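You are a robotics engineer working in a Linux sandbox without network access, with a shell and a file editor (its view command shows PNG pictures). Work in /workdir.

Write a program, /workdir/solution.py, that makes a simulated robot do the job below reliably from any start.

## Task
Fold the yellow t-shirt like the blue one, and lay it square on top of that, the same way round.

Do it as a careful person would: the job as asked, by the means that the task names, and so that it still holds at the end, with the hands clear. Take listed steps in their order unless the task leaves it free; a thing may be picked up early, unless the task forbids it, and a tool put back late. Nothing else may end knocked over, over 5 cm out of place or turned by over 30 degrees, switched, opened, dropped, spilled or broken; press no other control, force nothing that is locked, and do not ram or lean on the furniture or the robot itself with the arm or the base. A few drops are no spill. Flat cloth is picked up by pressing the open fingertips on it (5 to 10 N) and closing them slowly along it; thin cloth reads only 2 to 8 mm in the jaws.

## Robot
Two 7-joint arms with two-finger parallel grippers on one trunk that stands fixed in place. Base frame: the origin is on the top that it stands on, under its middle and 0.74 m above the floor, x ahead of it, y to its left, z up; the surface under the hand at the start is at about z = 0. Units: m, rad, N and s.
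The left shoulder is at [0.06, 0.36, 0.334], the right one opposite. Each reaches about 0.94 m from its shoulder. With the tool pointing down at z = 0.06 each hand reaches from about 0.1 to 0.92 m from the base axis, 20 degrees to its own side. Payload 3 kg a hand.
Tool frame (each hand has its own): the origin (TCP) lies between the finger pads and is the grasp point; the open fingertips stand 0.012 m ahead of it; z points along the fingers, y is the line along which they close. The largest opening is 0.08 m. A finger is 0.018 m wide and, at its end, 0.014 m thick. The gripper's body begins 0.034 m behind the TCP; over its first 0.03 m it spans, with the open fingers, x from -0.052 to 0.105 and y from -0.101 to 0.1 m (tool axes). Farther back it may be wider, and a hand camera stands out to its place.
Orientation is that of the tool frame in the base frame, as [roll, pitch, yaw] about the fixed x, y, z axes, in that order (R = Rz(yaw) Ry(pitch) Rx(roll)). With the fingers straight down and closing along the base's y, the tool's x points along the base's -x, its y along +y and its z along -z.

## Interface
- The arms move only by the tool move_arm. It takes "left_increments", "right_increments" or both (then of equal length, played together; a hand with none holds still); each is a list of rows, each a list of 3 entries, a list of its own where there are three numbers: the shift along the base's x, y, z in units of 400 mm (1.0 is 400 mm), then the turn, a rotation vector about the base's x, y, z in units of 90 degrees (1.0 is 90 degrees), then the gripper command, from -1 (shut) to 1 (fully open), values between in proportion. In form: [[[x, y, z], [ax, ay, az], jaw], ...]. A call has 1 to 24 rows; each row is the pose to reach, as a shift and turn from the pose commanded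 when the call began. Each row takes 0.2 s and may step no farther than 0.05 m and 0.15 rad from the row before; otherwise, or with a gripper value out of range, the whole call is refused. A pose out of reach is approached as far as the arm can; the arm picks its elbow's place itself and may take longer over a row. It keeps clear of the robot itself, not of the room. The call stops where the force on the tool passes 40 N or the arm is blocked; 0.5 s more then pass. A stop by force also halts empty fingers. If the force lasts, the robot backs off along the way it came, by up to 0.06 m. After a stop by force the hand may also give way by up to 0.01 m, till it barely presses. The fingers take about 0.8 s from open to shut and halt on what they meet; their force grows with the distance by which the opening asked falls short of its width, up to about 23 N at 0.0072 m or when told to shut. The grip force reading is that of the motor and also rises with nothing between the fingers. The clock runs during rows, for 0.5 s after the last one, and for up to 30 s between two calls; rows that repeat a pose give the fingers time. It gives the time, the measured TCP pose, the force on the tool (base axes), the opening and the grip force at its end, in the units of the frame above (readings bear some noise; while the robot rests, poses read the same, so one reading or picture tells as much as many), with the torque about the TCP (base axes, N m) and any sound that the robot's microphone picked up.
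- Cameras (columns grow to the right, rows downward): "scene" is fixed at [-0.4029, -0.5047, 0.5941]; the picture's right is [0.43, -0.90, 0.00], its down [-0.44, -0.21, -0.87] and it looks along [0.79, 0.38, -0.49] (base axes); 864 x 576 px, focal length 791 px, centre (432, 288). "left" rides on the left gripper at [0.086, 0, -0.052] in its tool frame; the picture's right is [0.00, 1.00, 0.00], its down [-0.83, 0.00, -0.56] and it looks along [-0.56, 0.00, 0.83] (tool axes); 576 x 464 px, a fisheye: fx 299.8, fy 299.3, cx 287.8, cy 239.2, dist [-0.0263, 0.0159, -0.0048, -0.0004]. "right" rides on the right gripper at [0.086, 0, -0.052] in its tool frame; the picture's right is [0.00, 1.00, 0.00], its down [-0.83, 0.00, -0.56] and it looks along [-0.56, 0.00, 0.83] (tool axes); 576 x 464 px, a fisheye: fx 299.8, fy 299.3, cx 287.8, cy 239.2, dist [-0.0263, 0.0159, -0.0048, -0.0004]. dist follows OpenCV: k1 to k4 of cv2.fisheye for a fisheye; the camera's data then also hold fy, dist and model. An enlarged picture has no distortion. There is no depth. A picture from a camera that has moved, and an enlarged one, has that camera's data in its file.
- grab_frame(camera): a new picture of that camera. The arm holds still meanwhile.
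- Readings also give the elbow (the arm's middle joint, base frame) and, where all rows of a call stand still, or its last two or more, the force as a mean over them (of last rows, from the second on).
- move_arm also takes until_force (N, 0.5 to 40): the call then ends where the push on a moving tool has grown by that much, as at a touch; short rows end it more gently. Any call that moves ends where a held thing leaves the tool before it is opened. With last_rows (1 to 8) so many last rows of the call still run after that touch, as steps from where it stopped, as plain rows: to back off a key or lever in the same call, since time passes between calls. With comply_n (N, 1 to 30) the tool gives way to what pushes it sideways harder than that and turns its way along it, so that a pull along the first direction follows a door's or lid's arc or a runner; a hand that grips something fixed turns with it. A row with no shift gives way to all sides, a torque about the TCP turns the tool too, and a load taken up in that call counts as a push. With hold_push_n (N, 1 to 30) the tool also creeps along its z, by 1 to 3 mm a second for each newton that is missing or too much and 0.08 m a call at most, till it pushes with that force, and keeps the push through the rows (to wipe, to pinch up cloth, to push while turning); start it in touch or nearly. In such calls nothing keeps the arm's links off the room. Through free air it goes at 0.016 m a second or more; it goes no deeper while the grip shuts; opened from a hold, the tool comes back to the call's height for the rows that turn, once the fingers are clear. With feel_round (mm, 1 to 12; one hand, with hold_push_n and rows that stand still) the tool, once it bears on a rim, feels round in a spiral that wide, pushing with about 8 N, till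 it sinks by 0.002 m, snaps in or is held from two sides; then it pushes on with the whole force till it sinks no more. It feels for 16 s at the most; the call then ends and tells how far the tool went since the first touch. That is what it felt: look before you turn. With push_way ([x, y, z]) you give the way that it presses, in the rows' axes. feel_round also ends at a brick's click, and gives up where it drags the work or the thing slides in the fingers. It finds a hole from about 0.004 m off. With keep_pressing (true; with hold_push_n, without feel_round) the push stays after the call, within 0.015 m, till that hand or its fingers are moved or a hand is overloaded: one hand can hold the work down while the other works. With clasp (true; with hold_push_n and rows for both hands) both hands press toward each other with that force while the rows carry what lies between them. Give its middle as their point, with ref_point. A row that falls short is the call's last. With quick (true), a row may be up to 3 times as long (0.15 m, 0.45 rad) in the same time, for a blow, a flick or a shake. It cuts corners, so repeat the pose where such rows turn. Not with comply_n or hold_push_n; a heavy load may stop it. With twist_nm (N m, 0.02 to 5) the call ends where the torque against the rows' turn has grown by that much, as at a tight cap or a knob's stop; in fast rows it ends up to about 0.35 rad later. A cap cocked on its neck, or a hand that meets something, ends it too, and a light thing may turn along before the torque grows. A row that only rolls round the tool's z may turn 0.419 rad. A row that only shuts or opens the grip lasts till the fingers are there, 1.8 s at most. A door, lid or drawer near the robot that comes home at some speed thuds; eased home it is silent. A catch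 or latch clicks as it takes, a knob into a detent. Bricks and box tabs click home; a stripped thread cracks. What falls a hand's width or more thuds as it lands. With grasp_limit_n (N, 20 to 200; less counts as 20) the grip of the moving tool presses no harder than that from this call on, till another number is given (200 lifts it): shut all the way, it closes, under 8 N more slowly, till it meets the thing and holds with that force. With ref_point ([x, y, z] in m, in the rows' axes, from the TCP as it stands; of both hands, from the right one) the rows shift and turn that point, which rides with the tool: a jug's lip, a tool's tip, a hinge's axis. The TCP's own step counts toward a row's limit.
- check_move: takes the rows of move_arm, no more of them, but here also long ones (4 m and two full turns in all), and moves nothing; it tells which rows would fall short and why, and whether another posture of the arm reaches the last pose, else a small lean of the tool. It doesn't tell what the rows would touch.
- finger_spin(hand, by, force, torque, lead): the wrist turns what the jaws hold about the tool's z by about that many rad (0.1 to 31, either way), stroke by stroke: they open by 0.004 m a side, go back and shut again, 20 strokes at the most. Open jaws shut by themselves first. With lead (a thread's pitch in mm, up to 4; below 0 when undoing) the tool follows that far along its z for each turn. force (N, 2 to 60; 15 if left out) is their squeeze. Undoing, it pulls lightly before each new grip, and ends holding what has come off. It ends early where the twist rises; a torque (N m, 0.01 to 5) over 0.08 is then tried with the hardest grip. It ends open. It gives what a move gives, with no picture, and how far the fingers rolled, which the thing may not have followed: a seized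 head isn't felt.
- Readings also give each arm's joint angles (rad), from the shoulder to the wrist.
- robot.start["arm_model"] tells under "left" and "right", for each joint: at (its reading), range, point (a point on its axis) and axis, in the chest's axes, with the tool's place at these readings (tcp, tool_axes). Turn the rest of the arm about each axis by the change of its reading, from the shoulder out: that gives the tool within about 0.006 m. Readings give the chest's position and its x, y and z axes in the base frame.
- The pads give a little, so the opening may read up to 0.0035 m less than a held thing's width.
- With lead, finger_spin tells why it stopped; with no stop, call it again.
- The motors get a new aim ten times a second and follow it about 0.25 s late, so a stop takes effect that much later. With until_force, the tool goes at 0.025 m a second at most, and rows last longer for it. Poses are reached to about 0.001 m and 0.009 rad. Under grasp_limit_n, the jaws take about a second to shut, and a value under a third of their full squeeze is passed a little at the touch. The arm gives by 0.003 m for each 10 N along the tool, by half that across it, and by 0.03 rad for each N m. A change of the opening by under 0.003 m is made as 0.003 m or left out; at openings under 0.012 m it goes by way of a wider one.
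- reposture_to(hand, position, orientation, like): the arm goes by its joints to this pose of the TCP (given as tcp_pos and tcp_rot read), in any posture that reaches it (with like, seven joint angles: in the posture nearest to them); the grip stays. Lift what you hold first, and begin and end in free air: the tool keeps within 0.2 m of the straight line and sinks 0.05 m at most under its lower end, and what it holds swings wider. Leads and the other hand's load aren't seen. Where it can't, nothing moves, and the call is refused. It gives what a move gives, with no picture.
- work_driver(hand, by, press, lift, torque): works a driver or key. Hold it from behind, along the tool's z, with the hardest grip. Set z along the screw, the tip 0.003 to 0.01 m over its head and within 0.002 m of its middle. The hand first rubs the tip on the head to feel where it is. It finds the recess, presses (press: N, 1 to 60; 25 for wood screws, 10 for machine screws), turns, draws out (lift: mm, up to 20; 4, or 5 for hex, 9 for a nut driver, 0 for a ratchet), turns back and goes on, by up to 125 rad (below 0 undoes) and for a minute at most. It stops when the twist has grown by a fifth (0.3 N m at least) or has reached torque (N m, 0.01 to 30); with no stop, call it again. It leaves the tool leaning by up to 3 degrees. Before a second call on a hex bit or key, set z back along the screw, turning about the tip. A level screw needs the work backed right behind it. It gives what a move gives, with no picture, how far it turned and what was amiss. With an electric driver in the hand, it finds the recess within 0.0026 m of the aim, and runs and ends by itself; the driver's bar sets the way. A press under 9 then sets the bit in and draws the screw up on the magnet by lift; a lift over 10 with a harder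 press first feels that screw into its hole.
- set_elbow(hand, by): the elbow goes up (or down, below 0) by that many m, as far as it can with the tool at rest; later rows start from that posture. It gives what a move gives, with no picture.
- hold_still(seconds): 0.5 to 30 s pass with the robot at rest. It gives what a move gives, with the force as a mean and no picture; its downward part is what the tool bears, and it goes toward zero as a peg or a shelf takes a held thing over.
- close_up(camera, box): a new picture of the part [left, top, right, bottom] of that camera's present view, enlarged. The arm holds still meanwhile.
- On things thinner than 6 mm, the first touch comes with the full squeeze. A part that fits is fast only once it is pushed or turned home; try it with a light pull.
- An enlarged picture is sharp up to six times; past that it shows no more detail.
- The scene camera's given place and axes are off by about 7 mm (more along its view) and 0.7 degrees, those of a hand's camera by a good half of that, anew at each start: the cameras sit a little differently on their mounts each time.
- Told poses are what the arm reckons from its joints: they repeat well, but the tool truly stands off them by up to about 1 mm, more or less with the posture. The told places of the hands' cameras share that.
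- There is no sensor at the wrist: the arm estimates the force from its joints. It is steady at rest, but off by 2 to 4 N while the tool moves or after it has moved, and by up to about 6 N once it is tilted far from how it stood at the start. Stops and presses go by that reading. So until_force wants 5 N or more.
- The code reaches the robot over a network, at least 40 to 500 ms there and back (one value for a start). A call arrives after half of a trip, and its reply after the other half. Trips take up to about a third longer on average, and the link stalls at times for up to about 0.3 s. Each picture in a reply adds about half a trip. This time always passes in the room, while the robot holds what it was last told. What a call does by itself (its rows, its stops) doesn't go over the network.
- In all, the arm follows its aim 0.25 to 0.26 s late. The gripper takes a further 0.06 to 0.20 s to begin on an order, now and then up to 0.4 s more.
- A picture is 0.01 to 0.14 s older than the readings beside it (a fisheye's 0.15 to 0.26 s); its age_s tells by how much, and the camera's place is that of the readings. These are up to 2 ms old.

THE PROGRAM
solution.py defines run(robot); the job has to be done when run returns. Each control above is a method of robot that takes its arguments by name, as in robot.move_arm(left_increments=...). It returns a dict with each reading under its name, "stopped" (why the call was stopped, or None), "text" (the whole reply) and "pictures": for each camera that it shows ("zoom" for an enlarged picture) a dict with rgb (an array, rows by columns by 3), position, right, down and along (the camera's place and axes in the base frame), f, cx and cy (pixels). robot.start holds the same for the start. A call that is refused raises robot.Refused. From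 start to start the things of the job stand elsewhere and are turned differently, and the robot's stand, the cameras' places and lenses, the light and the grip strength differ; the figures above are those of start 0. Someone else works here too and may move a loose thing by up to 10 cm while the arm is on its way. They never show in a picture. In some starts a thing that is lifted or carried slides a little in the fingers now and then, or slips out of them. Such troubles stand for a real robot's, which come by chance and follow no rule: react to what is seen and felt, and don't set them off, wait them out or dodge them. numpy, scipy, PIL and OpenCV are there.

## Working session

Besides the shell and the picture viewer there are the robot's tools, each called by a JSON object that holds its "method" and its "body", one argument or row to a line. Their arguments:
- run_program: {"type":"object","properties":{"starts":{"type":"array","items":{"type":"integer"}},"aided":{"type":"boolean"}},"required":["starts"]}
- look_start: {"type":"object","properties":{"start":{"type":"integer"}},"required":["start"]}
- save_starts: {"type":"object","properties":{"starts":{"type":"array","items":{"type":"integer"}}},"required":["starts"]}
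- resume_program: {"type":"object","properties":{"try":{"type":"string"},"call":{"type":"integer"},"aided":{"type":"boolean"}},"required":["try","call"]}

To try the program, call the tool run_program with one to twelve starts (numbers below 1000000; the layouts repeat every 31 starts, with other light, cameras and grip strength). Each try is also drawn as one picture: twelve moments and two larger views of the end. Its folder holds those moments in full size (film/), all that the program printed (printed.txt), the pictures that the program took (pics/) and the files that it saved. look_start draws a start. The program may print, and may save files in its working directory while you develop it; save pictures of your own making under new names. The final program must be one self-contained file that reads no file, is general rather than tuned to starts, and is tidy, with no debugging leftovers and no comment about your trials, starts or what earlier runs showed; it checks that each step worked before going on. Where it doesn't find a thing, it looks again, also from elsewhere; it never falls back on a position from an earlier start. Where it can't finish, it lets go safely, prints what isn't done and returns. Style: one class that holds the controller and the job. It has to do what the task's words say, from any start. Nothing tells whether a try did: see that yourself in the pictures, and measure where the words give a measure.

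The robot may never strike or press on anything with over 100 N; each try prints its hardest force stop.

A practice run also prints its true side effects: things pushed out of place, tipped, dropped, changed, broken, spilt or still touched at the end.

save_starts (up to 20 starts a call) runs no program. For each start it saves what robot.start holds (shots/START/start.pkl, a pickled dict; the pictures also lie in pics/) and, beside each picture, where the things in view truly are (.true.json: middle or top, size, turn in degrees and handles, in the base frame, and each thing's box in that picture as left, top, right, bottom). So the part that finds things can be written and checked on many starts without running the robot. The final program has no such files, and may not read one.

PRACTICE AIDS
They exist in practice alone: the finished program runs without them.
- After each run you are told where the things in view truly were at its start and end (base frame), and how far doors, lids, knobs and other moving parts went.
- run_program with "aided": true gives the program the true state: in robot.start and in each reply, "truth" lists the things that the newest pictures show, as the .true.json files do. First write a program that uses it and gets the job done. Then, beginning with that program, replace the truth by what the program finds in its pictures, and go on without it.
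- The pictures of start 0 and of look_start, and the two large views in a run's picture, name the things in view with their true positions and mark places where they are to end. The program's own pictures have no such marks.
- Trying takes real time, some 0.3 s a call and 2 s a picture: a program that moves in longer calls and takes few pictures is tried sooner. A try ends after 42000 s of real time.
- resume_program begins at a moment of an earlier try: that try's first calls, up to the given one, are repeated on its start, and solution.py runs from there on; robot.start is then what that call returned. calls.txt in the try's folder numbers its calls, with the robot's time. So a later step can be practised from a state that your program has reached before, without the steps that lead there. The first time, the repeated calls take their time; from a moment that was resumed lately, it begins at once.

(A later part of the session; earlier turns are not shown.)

```bash
cd /workdir; cat src/30_cloth.py
```

```text
    # ------------------------------------------------------------ hands at work

    def at(self, hand, place, height, yaw=None, tilt=0.0, opening=None):
        """A pose for a hand; yaw and opening stay as they are unless given."""
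        now = self.pose[hand]
        return np.array([*place[:2], height, now[3] if yaw is None else yaw, tilt, 0.0,
                         now[6] if opening is None else opening])

    def go(self, route, stiffness, step=0.045):
        """Plan and follow a route whose poses have the same stiffness for both hands."""
        self.follow(self.clear([(route, stiffness)]), step)

    def clear(self, options, detour=False, easy=1.2):
        """The planned form of the first easy one of some routes, or else of the easiest."""
        least, best = np.inf, None
        for route, stiffness in options:
            cost, eased = self.plan(route, {h: stiffness for h in route}, detour)
            if cost < least:
                least, best = cost, eased
            if least < easy * len(route) ** 2:
                break
        if best is None:
            raise NoWay("no clear way for the arms")
        return best

    def reach(self, hand, place, least=0.33):
        """How awkward a place on the table is for a hand: 0 where it is neither too near nor too far."""
        radius = np.linalg.norm(np.asarray(place) - self.shoulder(hand), axis=-1)
        crowding = 0.24 - np.linalg.norm(np.asarray(place) - self.shoulder(OTHER[hand]), axis=-1)
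        return np.maximum(0, np.maximum.reduce([least - radius, radius - 0.77, crowding]))

    def between(self, hand, first, last):
        """A pose halfway between two, turned much like the lower one, that keeps away from the hand's shoulder."""
        pose = (first + last) / 2
        pose[3] += 0.35 * (last[3] - first[3]) * np.sign(first[2] - last[2])
        arm = pose[:2] - self.shoulder(hand)
        pose[:2] += unit(arm) * max(0, 0.4 - np.linalg.norm(arm))
        return pose

    def park(self, over=None):
        """Raise both hands to look down, each at its half of the table or one of them at a place; gives that hand."""
        low, high = self.walls[2:] + [0.16, -0.16]
        places, near = {h: (0.38, 0.34 * SIDE[h]) for h in HANDS}, None
        if over is not None:
            near = HANDS[int(over[1] < np.clip(0, low + 0.42, high - 0.42))]
            places[near] = (np.clip(over[0] + 0.03, 0.36, 0.42), np.clip(over[1], low, high))
            places[OTHER[near]] = (0.38, -SIDE[near] * max(0.34, 0.42 - SIDE[near] * over[1]))
        route = {}
        for h, pose in self.pose.items():
            risen = np.r_[pose[:2], max(pose[2], min(pose[2] + 0.05, 0.14)), pose[3:]]
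            end = self.at(h, places[h], 0.52, yaw=0.0, tilt=0.35, opening=0.08)
            if np.abs(end - pose).max() > 0.025:
                route[h] = [risen, self.between(h, risen, end), end]
        stiffness = [HOLDING, LOOSE, AIMING]
        options = [(route, stiffness)]
        if len(route) == 2:
            options += [({h: poses[:1] * 2 + poses[1:] if h == late else poses + poses[-1:] for h, poses in route.items()},
                         [HOLDING, LOOSE, LOOSE, AIMING]) for late in HANDS]
        if route:
            self.follow(self.clear(options))
        for h in HANDS:
            if abs(self.state[h + "_joint angles"][2]) > 0.5:
                self.straighten(h, self.pose[h])
        return near

    def straighten(self, hand, pose):
        """Go to a pose by the joints, with the elbow upright."""
        turn = heading(pose[:2] - self.shoulder(hand)) * -SIDE[hand]
        orientation = Rotation.from_matrix(tool_axes(pose[3:6])).as_euler("xyz")
        try:
            self.read(self.robot.reposture_to(hand=hand, position=pose[:3].tolist(), orientation=orientation.tolist(),
                                              like=[turn, -0.4, 0, 2.0, 0, 2.0, turn]))
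        except self.robot.Refused:
            pass

    def approach(self, options, sliding=False, easy=1.2):
        """The route for the best of some options, each of them the hands' grips and ways onward (x, y, z, turn)."""
        routes = []
        for grips, ways in options:
            route = {}
            for h, grip in grips.items():
                yaw = heading(grip.out) + np.pi / 2
                route[h] = [np.array([*grip.place, height, yaw, 0.0, grip.roll, grip.gap])
                            for height in (max(grip.level, PILE_TOP) + 0.05, grip.level + TIP + 0.004)]
                route[h] += [self.at(h, row, row[2], yaw + row[3], opening=grip.gap * sliding) for row in ways.get(h, ())]
            routes.append((route, [LOOSE, HOLDING, PINCHING] + [PINCHING if sliding else HOLDING] * (len(route[h]) - 2)))
        try:
            return self.clear(routes, True, easy)
        except NoWay:
            if any(self.holds(h) for h in HANDS):
                raise
            self.park()
            return self.clear(routes, True, easy)

    def press(self, route, push=7.0):
        """Go down an approach, and lower the open fingertips till they bear on the cloth or skim the bare table."""
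        self.follow({h: poses[:2] for h, poses in route.items()})
        idle = {h: self.state[h + "_ft_force"][2] for h in route}
        shares = np.linspace(0, 1, 7)[1:, None]
        goals = {h: poses[2] + [0, 0, 0.002, 0, 0, 0, 0] for h, poses in route.items()}
        lowest = {h: 0.0015 + np.abs(tool_axes(goal[3:6])[2]) @ [0.009, goal[6] / 2 + 0.01, TIP] for h, goal in goals.items()}
        touched = self.send({h: self.pose[h] + shares * (goals[h] - self.pose[h]) for h in route}, until_force=8)["stopped"]
        if max(self.pose[h][2] - goals[h][2] for h in route) > 0.016:
            raise Trouble("something stands under a hand")
        drops = {h: 0.001 if touched else 0.0048 for h in route}
        for _ in range(7):
            rows = {h: self.pose[h] - np.outer([0.6, 1.0], min(drop, self.pose[h][2] - lowest[h]) * np.eye(7)[2])
                    for h, drop in drops.items()}
            stopped = self.send(rows)["stopped"]
            pushes = {h: self.state[h + "_ft_force"][2] - idle[h] for h in route}
            self.trace("press", z=np.array([self.pose[h][2] for h in route]) * 1000, push=np.array(list(pushes.values())))
            drops = {h: np.clip((push - now) * 0.0004, -0.003, 0.003) for h, now in pushes.items()
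                     if now > 1.7 * push or now < 0.6 * push and self.pose[h][2] > lowest[h] + 0.0002}
            if stopped or not drops:
                return

    def either_hand(self, grip, way):
        """The options for one hand's work, the hand that reaches better first."""
        places = np.vstack([grip.place, way[:, :2]])
        hands = sorted(HANDS, key=lambda h: self.reach(h, places).max() + self.reach(h, grip.place, 0.42) - 0.02 * SIDE[h] * places[:, 1].mean())
        return [({h: grip}, {h: way}) for h in hands]

    def take(self, *options, easy=1.2):
        """Pinch the cloth as in the best of the options; gives the poses of the ways onward."""
        route = self.approach(options, easy=easy)
        grips = next(grips for grips, _ in options if grips.keys() == route.keys()
                     and all(np.allclose(grips[h].place, route[h][1, :2]) for h in grips))
        self.press(route)
        rows, steps = {}, int(max(grip.gap for grip in grips.values()) / 0.009)
        for h, grip in grips.items():
            rows[h] = np.tile(self.pose[h], (steps + 2, 1))
            rows[h][:, 6] = np.r_[np.linspace(grip.gap, 0.0125, steps + 1)[1:], 0, 0]
            shares = np.minimum(1 - rows[h][:, 6] / grip.gap, 0.85)
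            rows[h][:, :2] -= np.outer(shares * (grip.gap / 2 if grip.anchored else 0.003), grip.out)
        if self.send(rows)["stopped"]:
            self.release(grips, 0.0)
        self.trace("pinched")
        if not all(self.holds(h, grip.least) for h, grip in grips.items()):
            self.put({h: self.pose[h] + np.outer([0, 1], [*(0.03 * grip.out), 0.03, 0, 0, 0, 0]) for h, grip in grips.items()})
            raise Trouble("a pinch caught too little")
        return {h: poses[3:] for h, poses in route.items()}

    def slide(self, box, goal, level, push):
        """Set a hand's open fingertips on the folded shirt, and slide and turn it from where it lies to a goal."""
        turn, options = wrap(goal.heading - box.heading), []
        for h, shift in product(HANDS, (0.0, 0.025, 0.05, -0.03)):
            offset = shift * unit((box.middle + goal.middle) / 2 - self.shoulder(h))
            way = np.array([(*(box.middle + share * (goal.middle - box.middle) + axes_of((share - 0.5) * turn) @ offset),
                             level + TIP + 0.002, share * turn) for share in np.linspace(0, 1, 4)])
            arm = min(way[:, :2] - self.shoulder(h), key=np.linalg.norm)
            grip = Grip(way[0, :2], along(heading(arm) + (np.pi - turn) / 2), 0.08, level)
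            options.append((self.reach(h, way[:, :2]).max() + 0.3 * abs(shift), {h: grip}, {h: way[1:]}))
        route = self.approach([option[1:] for option in sorted(options, key=lambda option: option[0])[:5]], sliding=True)
        self.press(route, push)
        for h, poses in route.items():
            poses[:, 2] = self.pose[h][2]
            self.follow({h: poses[3:]}, 0.022)
        self.trace("state")
        self.shirt_at = goal.middle

    def holds(self, hand, least=0.0008):
        return self.opening[hand] == 0 and least < self.state[hand + "_width"] < 0.025

    def release(self, hands, opening=0.04):
        self.send({h: np.r_[self.pose[h][:6], opening][None] for h in hands})

    @staticmethod
    def and_off(way):
        """A way with one more row, 4 cm on and 3 cm up, for the hand to leave by."""
        way = np.array(way)
        return np.vstack([way, way[-1] + [*(0.04 * unit(way[-1, :2] - way[-3, :2])), 0.03, 0]])

    def put(self, route, step=0.025):
        """Follow a route, and open the jaws on its last leg, so that the pinched edge falls forward."""
        self.follow({h: poses[:-1] for h, poses in route.items()}, step)
        shares = np.tile([0, 0, 0.1, 0.45, 0.8, 1.0], (7, 1)).T
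        shares[:, 2] **= 3
        rows = {h: self.pose[h] + shares * np.clip(poses[-1] - poses[-2], -0.15, 0.15) for h, poses in route.items()}
        self.send({h: np.column_stack([poses[:, :6], np.full(len(poses), 0.025)]) for h, poses in rows.items()})

    def let_go(self):
        """Bring whatever hangs from the hands down to the table, and open them."""
        high = sorted((h for h in HANDS if self.holds(h) and self.pose[h][2] > 0.1), key=lambda h: abs(self.pose[h][1]))
        for h in HANDS:
            if self.opening[h] < 0.02 and h not in high[:1]:
                self.release([h])
        for h in high[:1]:
            spot = self.free_spot()
            try:
                self.go({h: [self.at(h, spot, max(self.pose[h][2], 0.3)), self.at(h, spot - [0.04, 0], 0.08)]}, [LOOSE] * 2)
            except Trouble:
                pass
            self.shirt_at = self.pose[h][:2]
            self.release([h])

    def free_spot(self):
        """A free place on the table that both hands reach well."""
        spots = np.column_stack([np.full(41, 0.38), np.linspace(-0.2, 0.2, 41)])
        return spots[np.argmax(np.minimum(self.room_at(spots), 0.15) - 0.2 * np.abs(spots[:, 1]))]

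    def stretch(self, limit):
        """Draw the hands apart, to a limit or till the cloth is taut; gives their distance without the stretch."""
        hand = min(HANDS, key=lambda h: abs(self.pose[h][1]))
        apart = self.pose[hand][:3] - self.pose[OTHER[hand]][:3]
        way = np.r_[limit * unit(apart) - apart, 0, 0, 0, 0]
        self.send({hand: self.pose[hand] + np.outer(np.linspace(0, 1, 7)[1:], way)}, until_force=5)
        self.trace("state", span=np.linalg.norm(self.pose["left"][:3] - self.pose["right"][:3]))
        if not all(self.holds(h) for h in HANDS):
            raise Mess("the shirt slipped from the fingers")
        return 0.93 * np.linalg.norm(self.pose["left"][:3] - self.pose["right"][:3])

    @staticmethod
    def placed(middles, angles, point):
        """A point, given as ahead and to the left, of each of many things that lie at those places and headings."""
        ahead = along(angles).T
        return middles + point[0] * ahead + point[1] * left_of(ahead)

    def find_spot(self, span, trail, cloth, wanted):
        """Where to lay cloth held by two hands: their middle and the heading in which it trails away from them.

        cloth lists its points as distance outward and to the left, and how far each may lie past the table's edge;
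        both hands should reach one of the points wanted."""
        x, y, angle = (g.ravel() for g in np.meshgrid(np.arange(0.15, 0.4, 0.01), np.arange(-0.6, 0.6, 0.01),
                                                      np.arange(-0.3, 0.31, 0.05)))
        middles = np.column_stack([x, y])
        cost = 0.04 * angle ** 2 + 0.01 * np.abs(y) - 0.1 * np.minimum(x, 0.3)
        cost += 0.4 * np.min([sum(self.reach(h, self.placed(middles, angle, point)) for h in HANDS) for point in wanted], 0)
        far, right, left = self.table
        for *point, overhang in cloth:
            points = self.placed(middles, angle, point)
            cost += np.maximum(0, 0.035 - self.room_at(points))
            cost += np.maximum(0, points[:, 0] - min(far + overhang, self.walls[1] - 0.05))
        for h in HANDS:
            end, start = (self.placed(middles, angle, (outward, SIDE[h] * span / 2)) for outward in (0.02, trail))
            near, wide = (np.linalg.norm(points - self.shoulder(h), axis=1) for points in (end, start))
            cost += 0.3 * self.reach(h, end) + np.maximum(0, 0.25 - near) + 0.5 * np.maximum(0, wide - 0.74)
            cost += np.maximum(0, start[:, 0] - self.walls[1] + 0.06)
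            cost += 2 * np.maximum(0, np.maximum(end[:, 1] - left, right - end[:, 1]) + 0.09)
        best = np.argmin(cost)
        self.trace("spot", x=x[best], y=y[best], angle=angle[best], cost=cost[best])
        return Spot(middles[best], angle[best])

    def laying(self, spot, span, depth, turn):
        """The hands' way, as rows of x, y, z, turn, that hangs cloth free and trails it onto the table at a spot."""
        way = {}
        for h in HANDS:
            end = spot.middle + axes_of(spot.heading) @ [0, SIDE[h] * span / 2]
            first = min(depth + 0.04, (self.walls[1] - 0.06 - end[0]) / np.cos(spot.heading))
            stations = [(first - 0.02, depth + 0.07), (first, depth + 0.015), (0.85 * first, 0.8 * depth), (0.05, 0.04),
                        (0.02, 0.022)]
            way[h] = [(*(end + outward * along(spot.heading)), height, turn) for outward, height in stations]
        return way

    def lay(self, spot, span, depth):
        """Lay down what the two hands hold, and let go."""
        turn = wrap(spot.heading + np.pi / 2 - heading(self.pose["left"][:2] - self.pose["right"][:2]))
        way = self.laying(spot, span, depth, turn)
        route = {h: [self.at(h, row, row[2], self.pose[h][3] + row[3]) for row in way[h]] for h in HANDS}
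        route = self.clear([(route, [stiffness] * 5) for stiffness in (HOLDING, LOOSE)])
        self.follow({h: poses[:1] for h, poses in route.items()}, 0.04)
        self.trace("hanging")
        self.follow({h: poses[1:] for h, poses in route.items()}, 0.03)
        self.release(route)
```

```bash
cd /workdir; cat src/40_job.py; cat dev/build.sh dev/devbase.py dev/e12.py dev/lg.sh
```

```text
    # ---------------------------------------------------------------- looking

    def survey(self):
        """Find the pile and the shirt, from other places too if need be, and map the table."""
        for over in (None, (0.4, 0.1), (0.3, 0.55), (0.3, -0.55)):
            self.park(over)
            pictures = {h: self.photo(h) for h in HANDS}
            shirt = self.yellow(np.where(MAP[..., 1:] > 0, *(self.top_view(pictures[h], 0.01) for h in HANDS)))
            piles = [(abs(pile.middle[1] - self.pose[h][1]), pile) for h in HANDS if (pile := self.find_pile(pictures[h]))]
            if piles:
                self.pile = min(piles, key=lambda found: found[0])[1]
            if shirt.any() and (piles or self.pile and self.beyond(self.pile, MAP[shirt]).min() < 0):
                self.shirt_at = MAP[shirt].mean(0)
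                self.map_table(pictures)
                self.trace("survey", table=self.table, walls=self.walls, pile=np.hstack(self.pile), shirt=self.shirt_at)
                return
        raise Trouble("the yellow shirt or the blue one is not to be seen")

    def close_look(self, place):
        """A sharp picture from above a place."""
        hand = self.park(place)
        self.trace("look", hand=hand)
        return self.robot.close_up(camera=hand, box=[108, 20, 468, 380])["pictures"]["zoom"]

    def look(self, height=0.004):
        """A sharp picture of the shirt, and its patch on the map."""
        for _ in range(3):
            picture, expected = self.close_look(self.shirt_at), self.shirt_at
            view = self.top_view(picture, height)
            mask = self.yellow(view)
            self.trace("view", view=view)
            if not mask.any():
                self.survey()
                continue
            self.shirt_at = MAP[mask].mean(0)
            if np.linalg.norm(self.shirt_at - expected) < 0.1:
                return picture, mask
        raise Trouble("the shirt is not to be seen whole")

    def within(self, mask, point, inset):
        """The point of a patch nearest to one given that lies inset from its rim and clear of the table's edge."""
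        points = MAP[(ndimage.distance_transform_edt(mask) * CELL >= inset) & (MAP[..., 0] < self.table[0] - 0.025)]
        if not len(points):
            raise Trouble("no part of the shirt lies where it can be pinched")
        return points[np.argmin(np.linalg.norm(points - point, axis=1))]

    def corner_near(self, mask, point, way):
        """The shirt's corner that points that way near a point."""
        near = mask & (np.linalg.norm(MAP - point, axis=2) < 0.045) & (MAP[..., 0] < self.table[0])
        return self.tip_of(near, way)[0] if near.any() else point

    # ------------------------------------------------------------ spreading out

    def hang_length(self, hand):
        """How far the shirt hangs below a hand, as the other hand's camera sees it."""
        picture, top = self.photo(OTHER[hand]), self.pose[hand][:3]
        across = np.r_[left_of(unit(top[:2] - picture["position"][:2])), 0]
        drop, aside = np.meshgrid(np.arange(0, top[2] + 0.03, CELL), np.arange(-0.2, 0.2, CELL), indexing="ij")
        mask = self.yellow(self.sample(picture, top + aside[..., None] * across - drop[..., None] * [0, 0, 1]))
        if not mask.any():
            raise Trouble("the shirt does not hang from the hand")
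        return min(drop[mask].max(), 0.5)

    def take_lowest(self, hand):
        """Let the shirt hang from a hand, trail its lowest end onto the table and pinch that with the other hand."""
        other, side, spot = OTHER[hand], SIDE[hand], self.free_spot()
        held, idle = self.pose[hand], self.pose[other]
        watch = self.at(other, spot + [0.02, -side * 0.3], 0.34, side * np.pi / 2, tilt=-0.3, opening=0.08)
        aside = self.at(other, (max(idle[0], 0.36), -side * max(-side * idle[1], -side * watch[1])), max(idle[2], 0.32))
        yaw = np.clip(held[3] * -side, 0.0, 2.0) * -side
        self.go({hand: [self.at(hand, 0.7 * held[:2] + 0.3 * spot, max(0.3, held[2])), self.at(hand, spot, 0.55, yaw)],
                 other: [aside, watch]}, [LOOSE, HOLDING])
        length = self.hang_length(hand)
        self.trace("state", length=length)
        self.go({hand: [self.at(hand, spot, min(length + 0.02, 0.54)),
                        self.at(hand, spot + [0.03, side * 0.25], max(length - 0.21, 0.1))],
                 other: [self.at(other, spot + [0.02, -side * 0.26], 0.32, tilt=0.0),
                         self.at(other, spot + [0.02, -side * 0.07], 0.24, tilt=0.25)]}, [LOOSE, HOLDING], 0.035)
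        view = self.top_view(self.photo(other), 0.004)
        mask = self.yellow(view) & (np.linalg.norm(MAP - spot, axis=2) < 0.2)
        if not mask.any():
            raise Trouble("the shirt's end did not reach the table")
        tip, out = self.tip_of(mask, [0, -side])
        self.trace("tip", view=view, points=[tip])
        self.take(({other: Grip(tip - 0.018 * out, left_of(out), 0.04, anchored=False)}, {}))
        return length

    def hand_over_hand(self, hand, from_corner):
        """Work on to a cuff and the opposite hem corner, and lay the shirt down from those."""
        for turn in range(6):
            if self.take_lowest(hand) > 0.42 and (turn or from_corner):
                middle = 1.5 * self.free_spot()[1]
                self.go({h: [self.at(h, self.pose[h], 0.15 + self.pose[h][2] / 2),
                             self.at(h, (0.42, middle + SIDE[h] * 0.2), 0.37)] for h in HANDS}, [LOOSE, HOLDING])
                span = self.stretch(0.53)
                if span > 0.435:
                    cloth = [(0, left, 0) for left in np.linspace(-span, span, 5) / 2]
                    cloth += [(outward, side * left, -0.03) for outward, left in ((0.23, 0.1), (0.17, 0.18)) for side in (1, -1)]
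                    spot = self.find_spot(span, 0.29, cloth, [(0.26, 0)])
                    self.lay(spot, span - 0.01, 0.26)
                    self.shirt_at = spot.middle + 0.1 * along(spot.heading)
                    return
            self.release([hand], 0.07)
            hand = OTHER[hand]
        raise Trouble("the shirt does not come to hang by its corners")

    def pick_up(self, mask, angles):
        """Pinch the handiest of the shirt's ends that point in those directions; gives the hand."""
        inside = self.beyond(self.pile, MAP)
        if (mask & (inside > 0.04)).sum() < 400:
            place = self.within(mask, self.pile.middle, 0.005)
            grips = [Grip(place, along(self.pile.heading + turn), 0.05, PILE_TOP + 0.006, False) for turn in (0, 1.57)]
        else:
            tips = (self.tip_of(mask & (inside > 0.04), along(angle)) for angle in angles)
            grips = [Grip(self.within(mask, tip - 0.018 * out, 0.005), left_of(out), 0.05, 0.002, False) for tip, out in tips]

        def cost(option):
            hand, grip = option
            return (self.reach(hand, grip.place, 0.42) + max(0, 0.06 - self.room_at(grip.place)[0])
                    + max(0, grip.place[0] - self.table[0] + 0.04) + 0.01 * self.chance.random())

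        hand, = self.take(*(({hand: grip}, {}) for hand, grip in sorted(product(HANDS, grips), key=cost)[:6]))
        return hand

    def shake_out(self):
        """Pick the shirt up by any end and get it by two opposite corners."""
        self.survey()
        _, mask = self.look(0.012)
        self.hand_over_hand(self.pick_up(mask, np.arange(0, 6.2, 0.5)), from_corner=False)

    def side_spot(self, neck):
        """The spot for the shirt laid down from one side, with its neck to the left (1) or right (-1)."""
        cloth = [(outward, neck * left, -0.03) for outward in (0, 0.235) for left in (-0.197, -0.09, 0.02, 0.12, 0.22)]
        return self.find_spot(0.37, 0.33, cloth + [(0.325, neck * 0.118, 0.025)], [(0.02, 0.19), (0.02, -0.19)])

    def turn_over(self, shoulder, hem):
        """Lift the shirt by a shoulder and the hem on that side, and trail it down with that side nearest."""
        neck = np.sign(shoulder.place[1] - hem.place[1])
        grips = dict(zip(HANDS, (shoulder, hem)[::int(neck)]))
        spot = self.side_spot(neck)
        apart = grips["left"].place - grips["right"].place
        turn = wrap(spot.heading + np.pi / 2 - heading(apart))
        way = self.laying(spot, min(np.linalg.norm(apart), 0.34), 0.34, turn)
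        for h in HANDS:
            way[h].insert(0, (*(0.6 * grips[h].place + 0.4 * np.array(way[h][0][:2])), 0.2, 0.4 * turn))
        self.follow({h: poses[:2] for h, poses in self.take((grips, way)).items()})
        self.lay(spot, self.stretch(0.395), 0.34)
        self.shirt_at = spot.middle + 0.13 * along(spot.heading)

    def shoulder_grip(self, lie, mask):
        return Grip(self.within(mask, lie.collar + [0.05, 0.101] @ lie.frame, 0.012), lie.frame[1], 0.04, anchored=False)

    def open_out(self):
        """From the slanting lie, lift the far shoulder and its hem corner; from any other, try a corner not yet held."""
        for _ in range(5):
            self.survey()
            _, mask = self.look()
            lie = self.fit_slanting(mask)
            self.trace("slanting", shape=lie.shape, error=lie.error, lines=[lie.corners])
            if lie.error < 0.01:
                tip, out = self.tip_of(mask, unit(lie.corners[0] - lie.corners[-1]))
                self.turn_over(self.shoulder_grip(lie, mask), Grip(tip - 0.018 * out, left_of(out), 0.045, anchored=False))
                return
            self.hand_over_hand(self.pick_up(mask, (-0.7, 0.7)), from_corner=lie.error < 0.016)
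        raise Mess("the shirt does not lie spread between its corners")

    def lay_flat(self):
        """Turn the shirt over till it lies flat on its face with the near side folded in; gives how it lies."""
        for _ in range(6):
            picture, mask = self.look()
            lie = self.fit_flat(mask)
            front = self.neckline(picture, lie.collar, lie.frame, 0.004, (0.3, 1.45))[0]
            near_top, near_hem, far_pit, far_hem, near_length, far_length, _, _ = lie.shape
            self.trace("lie", shape=lie.shape, error=lie.error, front=front, lines=[lie.corners])
            if lie.error > 0.016 or near_top + far_pit < 0.17:
                break
            clean = lie.error < 0.006 and min(near_length, far_length) > 0.385
            if clean and front < 0.5 and 0.072 < near_top < 0.102 and 0.212 < near_hem + far_hem < 0.26:
                return lie, mask
            shoulder, out = self.shoulder_grip(lie, mask), unit(lie.corners[1] - lie.corners[0])
            corner = self.corner_near(mask, lie.corners[1], out + lie.frame[0])
            hem = self.within(mask, corner - 0.064 * out - 0.014 * lie.frame[0], 0.011)
            self.trace("grips", points=[shoulder.place, hem])
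            self.turn_over(shoulder, Grip(hem, out, 0.04, anchored=False))
        raise Mess("the shirt does not come to lie flat")

    # ------------------------------------------------------------------ folding

    def fold_side(self):
        """With the shirt flat on its face, fold the far hem corner and sleeve in to the blue shirt's width."""
        lie, mask = self.lay_flat()
        down = unit(lie.corners[0] - lie.corners[-1])
        out = left_of(down) * np.sign(lie.frame[1] @ left_of(down))
        top = lie.collar + [0.03, np.clip(WIDTHS[0] - lie.shape[0], 0.086, 0.1)] @ lie.frame
        crease = unit(lie.corners[0] + WIDTHS[1] * out - top)
        out = unit(out - (out @ crease) * crease)
        corner = self.corner_near(mask, lie.corners[1], out + down)
        pair = [Grip(self.within(mask, lie.corners[4], 0.016), out, 0.032),
                Grip(self.within(mask, corner - 0.009 * out - 0.014 * down, 0.006), out, 0.032)]
        grips, way = dict(zip(HANDS, sorted(pair, key=lambda grip: -grip.place[1]))), {}
        for h, grip in grips.items():
            held = grip.place - grip.gap / 2 * out
            radius = (held - top) @ out
            height, tug = (0.028, 0.018) if grip is pair[0] else (0.022, 0.006)
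            way[h] = self.and_off([(*(held - (radius * (1 - c) + tug * (c < 0)) * out), height + s * max(radius, 0.02), 0)
                                   for c, s in ((0.55, 0.55), (0.0, 0.9), (-0.65, 0.55), (-1.0, 0.0))])
        self.trace("fold", points=[g.place for g in pair], lines=[[top, top + 0.4 * crease]])
        self.put(self.take((grips, way)))
        self.collar = heading(-down)

    def tuck_in(self):
        """Fold in what still sticks out at the strip's sides; gives the strip and its patch."""
        for _ in range(4):
            _, mask = self.look(0.006)
            strip = self.fit_box(mask, self.collar)
            rim, across = self.outline(mask), along(strip.heading + np.pi / 2)
            aside = (rim - strip.middle) @ across
            tip, over = rim[np.argmax(np.abs(aside))], np.abs(aside).max() - strip.width / 2
            self.trace("strip", box=np.hstack(strip), over=over, lines=[self.rim_of(strip)])
            if not (0.402 < strip.length < 0.45 and 0.155 < strip.width < 0.197):
                break
            if over < 0.015:
                return strip, mask
            out = across * np.sign((tip - strip.middle) @ across)
            grip = Grip(self.within(mask, tip - 0.007 * out, 0.006), out, 0.026)
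            held = grip.place - 0.013 * out
            travel = (held - strip.middle) @ out - strip.width / 2 + np.clip(1.7 * over, 0.04, 0.09)
            way = self.and_off([(*(held - share * travel * out), 0.033 + rise * travel, 0)
                                for share, rise in ((0.15, 0.2), (0.45, 0.35), (0.8, 0.2), (1.0, 0.0))])
            self.put(self.take(*self.either_hand(grip, way)))
        raise Mess("the shirt's sides are not folded in neatly")

    def end_grips(self, mask, out, bite, thickness):
        """Two pinches, the left one first, through all layers of the end that lies along out; and how deep they reach."""
        ends = self.end_of(MAP[mask], out)
        inner = (ends @ out).min() - bite
        gaps = np.minimum(ends @ out - inner + 0.008, 0.08)
        return [Grip(end + (inner + gap / 2 - end @ out) * out, out, gap, 0.8 * thickness, True, thickness / (gap + 0.014),
                     0.7 * thickness) for end, gap in zip(ends, gaps)], inner

    def fold_in_half(self):
        """Carry the strip's nearer end over to its other one, having drawn it in till both hands reach that far."""
        strip, mask = self.tuck_in()
        self.face_up = strip.middle[1] * np.sin(strip.heading) < -0.04
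        out = along(strip.heading + np.pi * (not self.face_up))
        pair, inner = self.end_grips(mask, out, 0.03, 0.0027)
        rest = self.end_of(MAP[mask], -out)
        landing = rest.mean(0) + (0.022 + (-HEM_SHORT[1] if self.face_up else HEM_SHORT[0])) * out
        radius, aside = (inner - landing @ out) / 2, (landing - (pair[0].place + pair[1].place) / 2) @ left_of(out)
        pulls = np.maximum(abs(landing[1]) - np.array([0.225, 0.25, 0.275, 0.2]), 0.0) / abs(out[1])
< truncated lines 252-273 >
... -0.018:
                break
        route = {h: poses[3:] + np.outer([0.6, 1, 1, 1], np.r_[shift, np.zeros(5)]) for h, poses in route.items()}
        self.put(self.clear([(route, [HOLDING] * 4)]))
        self.shirt_at, self.collar = rest.mean(0) + shift + 0.1 * out, heading(-out)

    def end_shift(self, expected, way):
        """How far the strip's end on the table lies from where it is expected, as the hands' cameras see it."""
        shifts = []
        for h in HANDS:
            view = self.top_view(self.photo(h), 0.005)
            window = Box(expected.mean(0), heading(way), 0.26, 0.3)
            points = MAP[self.yellow(view) & (self.beyond(window, MAP) < 0)]
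            if len(points) > 1500:
                ends = self.end_of(points, way)
                self.trace("hem", view=view, shift=np.mean(ends - expected, 0), spans=np.linalg.norm([ends[0] - ends[1], expected[0] - expected[1]], axis=1), points=[*expected, *ends])
                if abs(np.diff(ends - expected, axis=0)[0] @ left_of(way)) < 0.02:
                    shifts.append(np.mean(ends - expected, 0))
        return np.clip(np.mean(shifts, 0), -0.06, 0.06) if shifts else np.zeros(2)

    # ----------------------------------------------------------------- stacking

    def inspect(self, level):
        """The folded shirt and its patch, having seen that it is neat and shows its collar."""
        picture, mask = self.look(level + 0.012)
        box = self.fit_box(mask, self.collar)
        self.collar = box.heading
        frame = -axes_of(box.heading).T
        front, offset = self.neckline(picture, box.middle - (box.length / 2 + 0.008) * frame[0], frame, level + 0.018)
        over, fill = self.beyond(box, self.outline(mask)).max(), mask.sum() * CELL ** 2 / (box.length * box.width)
        self.trace("packet", box=np.hstack(box), front=front, offset=offset, over=over, fill=fill, lines=[self.rim_of(box), self.rim_of(self.pile)])
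        if not (0.17 < box.length < 0.26 and 0.15 < box.width < 0.23 and over < 0.04):
            raise Mess("the shirt is not folded neatly")
        return box, mask

    def carriers(self):
        """The hands for the left and the right corner of the folded shirt's open end, and its heading over the pile."""
        order = np.sign(np.cos(self.pile.heading)) * (1 if self.face_up else -1)
        return HANDS[::int(order)], self.pile.heading + np.pi * (not self.face_up)

    def find_stage(self, box):
        """The best place for the folded shirt to be taken by both hands; its own if that is nearly as good."""
        dx, dy, turn = (g.ravel() for g in np.meshgrid(0.015 * np.arange(-12, 13), 0.02 * np.arange(-14, 15),
                                                       0.2 * np.arange(-11, 12)))
        shifts, (hands, last) = np.column_stack([dx, dy]), self.carriers()
        middles, angles = box.middle + shifts, box.heading + turn
        cost = 0.03 * np.hypot(dx, dy) + 0.005 * np.abs(turn) + 0.015 * ((dx != 0) | (dy != 0) | (turn != 0))
        cost += 0.006 * wrap(last - angles) ** 2
        far, right, left = self.table
        for share, point in product((0.5, 1.0), self.rim_of(box._replace(middle=np.zeros(2), heading=0.0))):
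            points = self.placed(box.middle + share * shifts, box.heading + share * turn, point)
            cost += np.maximum(0, 0.025 * share - self.room_at(points))
            cost += share * np.maximum(0, np.maximum.reduce([points[:, 0] - far + 0.02, 0.1 - points[:, 0],
                                                             points[:, 1] - left, right - points[:, 1]]))
        places = {h: self.placed(middles, angles, (box.length / 2 - 0.02, side * 0.07)) for h, side in zip(hands, (1, -1))}
        for h, place in places.items():
            arm = place - self.shoulder(h)
            cost += self.reach(h, place, 0.4) + np.maximum(0, place[:, 0] - self.walls[1] + 0.14)
            cost += 0.03 * np.maximum(0, 1 + ((place - places[OTHER[h]]) * arm).sum(1) / 0.15 / np.hypot(*arm.T)) ** 2 / 4
        best = np.argmin(cost)
        self.trace("stages", best=np.array([cost[best], *middles[best], wrap(angles[best]), turn[best]]))
        return box._replace(middle=middles[best], heading=angles[best])

    def carrying(self, start, goal, angles, half, hang):
        """A hand's way that lifts the folded shirt by its open end and trails it onto the pile, fold first.

        That end goes from start to goal and turns from one of the angles to the other; the hand is half to its left."""
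        stations = [(*(goal - back * hang * along(self.pile.heading)), PILE_TOP + 0.028 + up * hang, 1.0) for back, up in
                    ((1.08, 1.2), (1.08, 0.95), (0.84, 0.76), (0.46, 0.5), (0.16, 0.17), (0.0, 0.02))]
        x, y, z, _ = stations[0]
        way = np.array([(*start, 0.1, 0), (*start, z, 0), (max(0.36, (start[0] + x) / 2), (start[1] + y) / 2, z + 0.01, 0.6),
                        *stations])
        way[:, 3] *= wrap(angles[1] - angles[0])
        way[:, :2] += half * along(angles[0] + np.pi / 2 + way[:, 3]).T
        return self.and_off(way)

    def stack(self):
        """Lift the folded shirt by its open end, with both hands, and lay it on the pile with its collar up."""
        self.survey()
        self.pile = self.find_pile(self.close_look(self.pile.middle)) or self.pile
        box, mask = self.inspect(0.0)
        for _ in range(2):
            stage = self.find_stage(box)
            if np.allclose(np.hstack(stage), np.hstack(box)):
                break
            self.slide(box, stage, 0.006, 7.0)
            self.collar = stage.heading
            box, mask = self.inspect(0.0)
        out, (hands, last) = along(box.heading), self.carriers()
        pair, inner = self.end_grips(mask, out, 0.02 + HEM_SHORT[int(self.face_up)], 0.007)
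        fold, tips = np.percentile(MAP[mask] @ out, [0.5, 99.9])
        start = box.middle + (inner - box.middle @ out) * out
        goal = self.pile.middle + (0.01 + inner - (fold + tips) / 2) * along(self.pile.heading)
        grips, arm = dict(zip(hands, pair)), goal - self.shoulder(HANDS[int(goal[1] > 0)])
        back = -unit(arm) if np.linalg.norm(arm) > 0.8 else np.array([1.0, 0.0])
        ways = [{h: self.carrying(start, goal + short * back, (box.heading, last), (grip.place - start) @ left_of(out), inner - fold)
                 for h, grip in grips.items()} for short in (0.0, 0.02, 0.04, 0.06, 0.08)]
        self.trace("carry", length=tips - fold, hang=inner - fold, turn=wrap(last - box.heading), gaps=np.array([g.gap for g in pair]), points=[g.place for g in pair])
        route = self.take(*((grips, way) for way in ways), easy=3.6)
        self.trace("folding", off=np.mean([route[h][-2, :2] - ways[0][h][-2, :2] for h in HANDS], 0), pile=np.hstack(self.pile), end=np.array([route[h][-2, 3:6] for h in HANDS]).ravel())
        self.follow({h: poses[:4] for h, poses in route.items()}, 0.03)
        self.trace("film")
        if not all(self.holds(h) for h in HANDS):
            raise Mess("the folded shirt slipped from the fingers")
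        self.follow({h: poses[4:7] for h, poses in route.items()}, 0.02)
        self.trace("film")
        self.put({h: poses[7:] for h, poses in route.items()}, 0.02)
        self.shirt_at, self.collar, self.face_up = self.pile.middle, self.pile.heading, True

    def square_up(self):
        """Slide and turn the shirt on the pile till their edges agree."""
        for _ in range(5):
            box, _ = self.inspect(PILE_TOP)
            shift, turn = self.pile.middle - box.middle, wrap(self.pile.heading - box.heading)
            self.trace("square", shift=shift, turn=turn)
            if np.linalg.norm(shift) > 0.09:
                raise Mess("the shirt is not on the pile")
            if np.linalg.norm(shift) < 0.014 and abs(turn) < 0.08:
                return
            self.slide(box, box._replace(middle=box.middle + shift + np.clip(0.6 * shift, -0.008, 0.008),
                                         heading=box.heading + turn + np.clip(turn, -0.2, 0.2)), PILE_TOP + 0.006, 4.5)
            self.collar = box.heading + 0.8 * turn
        raise Trouble("the shirt does not lie square on the pile")

    # ------------------------------------------------------------------ the job

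    def work(self, rounds=4):
        """Go through the steps; one that fails is tried again, and a shirt out of shape is begun anew."""
        steps = (self.shake_out, self.open_out, self.fold_side, self.fold_in_half, self.stack, self.square_up)
        done = failures = 0
        while done < len(steps):
            try:
                steps[done]()
                done, failures = done + 1, 0
            except (Trouble, self.robot.Refused) as trouble:
                self.trace("state", "TROUBLE", steps[done].__name__, trouble)
                self.let_go()
                failures += 1
                if isinstance(trouble, Mess) or failures > 2:
                    rounds -= 1
                    if not rounds:
                        print(f"Not done: the yellow shirt is not folded and laid on the blue one ({trouble}).")
                        return
                    done = failures = 0
        print("Done: the yellow shirt lies folded on the blue one.")
#!/bin/sh
# build.sh [experiment.py]: core for offline tests, and solution.py
cd /workdir; cat src/[0-9]*.py > tmp/core.py
[ -n "$1" ] && cat tmp/core.py dev/devbase.py "$1" > solution.py && python -m py_compile solution.py
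true


import os, time, pickle


class Dev(ShirtFolder):
    def __init__(self, robot):
        self.t0 = time.time()
        self.S = int(os.getcwd().split('start')[-1].split('_')[0]) if 'start' in os.getcwd() else 0
        self.tee = None
        self.nshot = 0
        super().__init__(robot)
        for h in HANDS:
            if robot.start[h + '_width'] < 0.02:
                self.opening[h] = 0.0
        self.read(robot.start)

    def trace(self, *words, **things):
        np.set_printoptions(precision=3, suppress=True, linewidth=250)
        s = self.state
        view, pts, lines = things.pop('view', None), things.pop('points', ()), things.pop('lines', ())
        if view is not None:
            self.view = view
        if words[0] == 'look':
            self.photo(things.pop('hand'))
            return
        if words[0] == 'film':
            for c in HANDS + ('scene',):
                self.photo(c)
            words = ('state', 'film')
        if words[0] == 'view':
            self.shot_y = self.shirt_at[1]
            return
        if words[0] in ('tip', 'hem'):
            self.shot_y = pts[0][1]
        if words[0] in ('stages', 'folding'):
            self.late = True
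        if words[0] in ('spot', 'pile', 'floor', 'fits') and not getattr(self, 'verbose', False):
            return
        if view is not None or len(pts) or len(lines):
            self.shot(words[0], self.view, pts, lines)
        if words and words[0] in ('pinched', 'state', 'hanging'):
            words += tuple(f"{h[0]}:{self.pose[h][:6]} F{s[h+'_ft_force']} w={s[h+'_width']} q={np.round(s[h+'_joint angles'],1).tolist()}" for h in HANDS)
        with open('log.txt', 'a') as f:
            print(f"{s['time']:6.1f} {time.time()-self.t0:5.0f}", *words, *(f"{k}={np.round(v,3) if isinstance(v,(float,np.floating,np.ndarray)) else v}" for k, v in things.items()), file=f)

    def photo(self, hand):
        r = self.robot.grab_frame(camera=hand)
        self.state = dict(self.state, time=r.get('time', self.state['time']))
        for t in r.get('truth', []):
            if 'yellow' in t['name']:
                self.tee = t
                if t.get('own_corners') == getattr(self, 'last_corners', None):
                    continue
                self.last_corners = t.get('own_corners')
                c = np.array(t['own_corners']); a, b = c[1] - c[0], np.array(t['neck']) - c[0]
                self.trace(f'<{hand}>', 'cross', round(a[0] * b[1] - a[1] * b[0], 3), t.get('own_corners'), 'neck', t.get('neck'), 'open', t.get('lies_open'), 'top', t['top_z'], 'rect', np.array(t['corners'])[:, :2].tolist() if t['top_z'] > 0.06 and 'corners' in t else '', {k: v for k, v in t.items() if k not in ('name', 'centre', 'corners', 'top_z', 'own_corners', 'lies_open', 'neck', 'box')} or '')
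            elif 'folded' in t['name'] and getattr(self, 'late', False):
                self.trace('   ', t['name'], t['centre'], {k: v for k, v in t.items() if 'deg' in k or 'turn' in k or 'yaw' in k})
        return r['pictures'][hand]

    def send(self, rows, **options):
        r = super().send(rows, **options)
        if r['stopped']:
            self.trace('STOP', r['stopped'][:140])
        return r

    def ease(self, route, stiffness, rounds):
        r = super().ease(route, stiffness, rounds)
        if r[2] > 0.008 and rounds > 2:
            ch = {h: np.vstack([self.pose[h], p]) for h, p in r[0].items()}
            n = len(next(iter(ch.values()))) - 1
            f = self.faults({h: self.spread(c, np.full(n, 8))[None] for h, c in ch.items()})[0].reshape(n, 8, -1).max(1)
            names = [h[0] + '.' + k for h in HANDS if h in ch for k in 'joint lag wrist wall mast foot table self'.split()] + ['arms']
            self.trace('  faults', [(int(i), names[j], round(float(f[i, j]), 3)) for i, j in zip(*np.nonzero(f > 0.006))], {h: np.round(p[[0, -1], :6], 2).tolist() for h, p in r[0].items()})
        return r

    def shot(self, tag, view, pts=(), lines=()):
        im = np.ascontiguousarray(view[::-1, ::-1])
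        px = lambda p: (int(round((MAP[0, -1, 1] - p[1]) / CELL)), int(round((MAP[-1, 0, 0] - p[0]) / CELL)))
        for x in np.arange(0.1, 0.71, 0.1):
            for y in np.arange(-0.9, 0.91, 0.1):
                cv2.circle(im, px((x, y)), 1 if abs(y) > .01 else 2, (255, 255, 255), -1)
        for i, p in enumerate(pts):
            cv2.circle(im, px(p), 3, [(255, 0, 0), (0, 255, 0), (0, 0, 255), (255, 0, 255), (0, 255, 255)][i % 5], -1)
        for l in lines:
            cv2.polylines(im, [np.array([px(p) for p in l])], True, (0, 255, 255), 1)
        c = px((0, getattr(self, 'shot_y', -0.35)))[0]
        self.nshot += 1
        cv2.imwrite(f'v{self.nshot:02d}_{tag}.png', im[40:-10, max(c - 210, 0):c + 210, ::-1])


class Enough(Exception):
    pass


class Timed(Dev):
    def shake_out(self):
        if self.state['time'] > 230:
            raise Enough
        super().shake_out()


def run(robot):
    x = Timed(robot)
    try:
        x.work(3)
    except Enough:
        x.trace('enough')
    x.park()
    for h in HANDS:
        x.photo(h)
#!/bin/sh
# lg.sh RUN START... : short log
r=$1; shift
for s in "$@"; do echo "=== $s"; grep -v " plan \| press \|faults\|pinched\|hanging\|<left>\|<right>\|folded .* t-shirt" /workdir/runs/${r}_start$s/log.txt | sed 's/ l:\[.*q=\[[^]]*\]//' | cut -c1-${W:-200} | grep -v "^ *[0-9.]* *[0-9]* \(tip\|grips\|fold\|state\)$"; done
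```

```bash
cd /workdir; sed -n 240,282p src/40_job.py; ls runs | tail -30
```

```text
                     0.7 * thickness) for end, gap in zip(ends, gaps)], inner

    def fold_in_half(self):
        """Carry the strip's nearer end over to its other one, having drawn it in till both hands reach that far."""
        strip, mask = self.tuck_in()
        self.face_up = strip.middle[1] * np.sin(strip.heading) < -0.04
        out = along(strip.heading + np.pi * (not self.face_up))
        pair, inner = self.end_grips(mask, out, 0.03, 0.0027)
        rest = self.end_of(MAP[mask], -out)
        landing = rest.mean(0) + (0.022 + (-HEM_SHORT[1] if self.face_up else HEM_SHORT[0])) * out
        radius, aside = (inner - landing @ out) / 2, (landing - (pair[0].place + pair[1].place) / 2) @ left_of(out)
        pulls = np.maximum(abs(landing[1]) - np.array([0.225, 0.25, 0.275, 0.2]), 0.0) / abs(out[1])
        crease = landing + (radius + 0.01) * out + np.outer([-0.09, 0, 0.09], left_of(out))
        options = []
        for order, pull in product((1, -1), sorted(pulls, key=lambda pull: -min(self.room_at(crease + pull * out).min(), 0.015))):
            stations = [(0.3 * pull - 0.015, 0.075, 0), (pull + min(pull, 0.028) - 0.045, 0.13, 0)]
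            stations += [(pull - (1 - c) * radius, 0.03 + s * radius, (1 - c) / 2)
                         for c, s in ((-0.1, 0.86), (-0.55, 0.58), (-0.9, 0.2), (-1.0, 0.0))]
            grips = dict(zip(HANDS[::order], pair))
            options.append((grips, {h: self.and_off([(*(grip.place + (ahead - grip.gap / 2) * out + share * aside * left_of(out)),
                                                      height, 0) for ahead, height, share in stations])
                                    for h, grip in grips.items()}))
        self.trace("half", up=self.face_up, landing=landing, radius=radius, points=[*(g.place for g in pair), *rest])
        route = self.take(*options[:5], easy=3.0)
        rest += np.mean([route[h][-2, :2] for h in HANDS], 0) - landing
        shift = np.zeros(2)
        for first in (0, 1, 1):
            for poses in route.values():
                poses[1, :2] -= (shift @ out) * out
            self.follow({h: poses[first:3] for h, poses in route.items()}, 0.03)
            if not all(self.holds(h) for h in HANDS):
                raise Mess("the shirt slipped from the fingers")
            shift = self.end_shift(rest, -out)
            if shift @ out > -0.018:
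                break
        route = {h: poses[3:] + np.outer([0.6, 1, 1, 1], np.r_[shift, np.zeros(5)]) for h, poses in route.items()}
        self.put(self.clear([(route, [HOLDING] * 4)]))
        self.shirt_at, self.collar = rest.mean(0) + shift + 0.1 * out, heading(-out)

    def end_shift(self, expected, way):
        """How far the strip's end on the table lies from where it is expected, as the hands' cameras see it."""
        shifts = []
        for h in HANDS:
021_start0
021_start14
021_start17
021_start26
021_start28
021_start8
022_start110
022_start141
022_start17
022_start172
022_start48
022_start79
023_start12
023_start13
023_start24
023_start3
023_start5
023_start9
024_start12
024_start13
024_start24
024_start3
024_start5
024_start9
025_start11
025_start19
025_start25
025_start29
025_start5
025_start8
```

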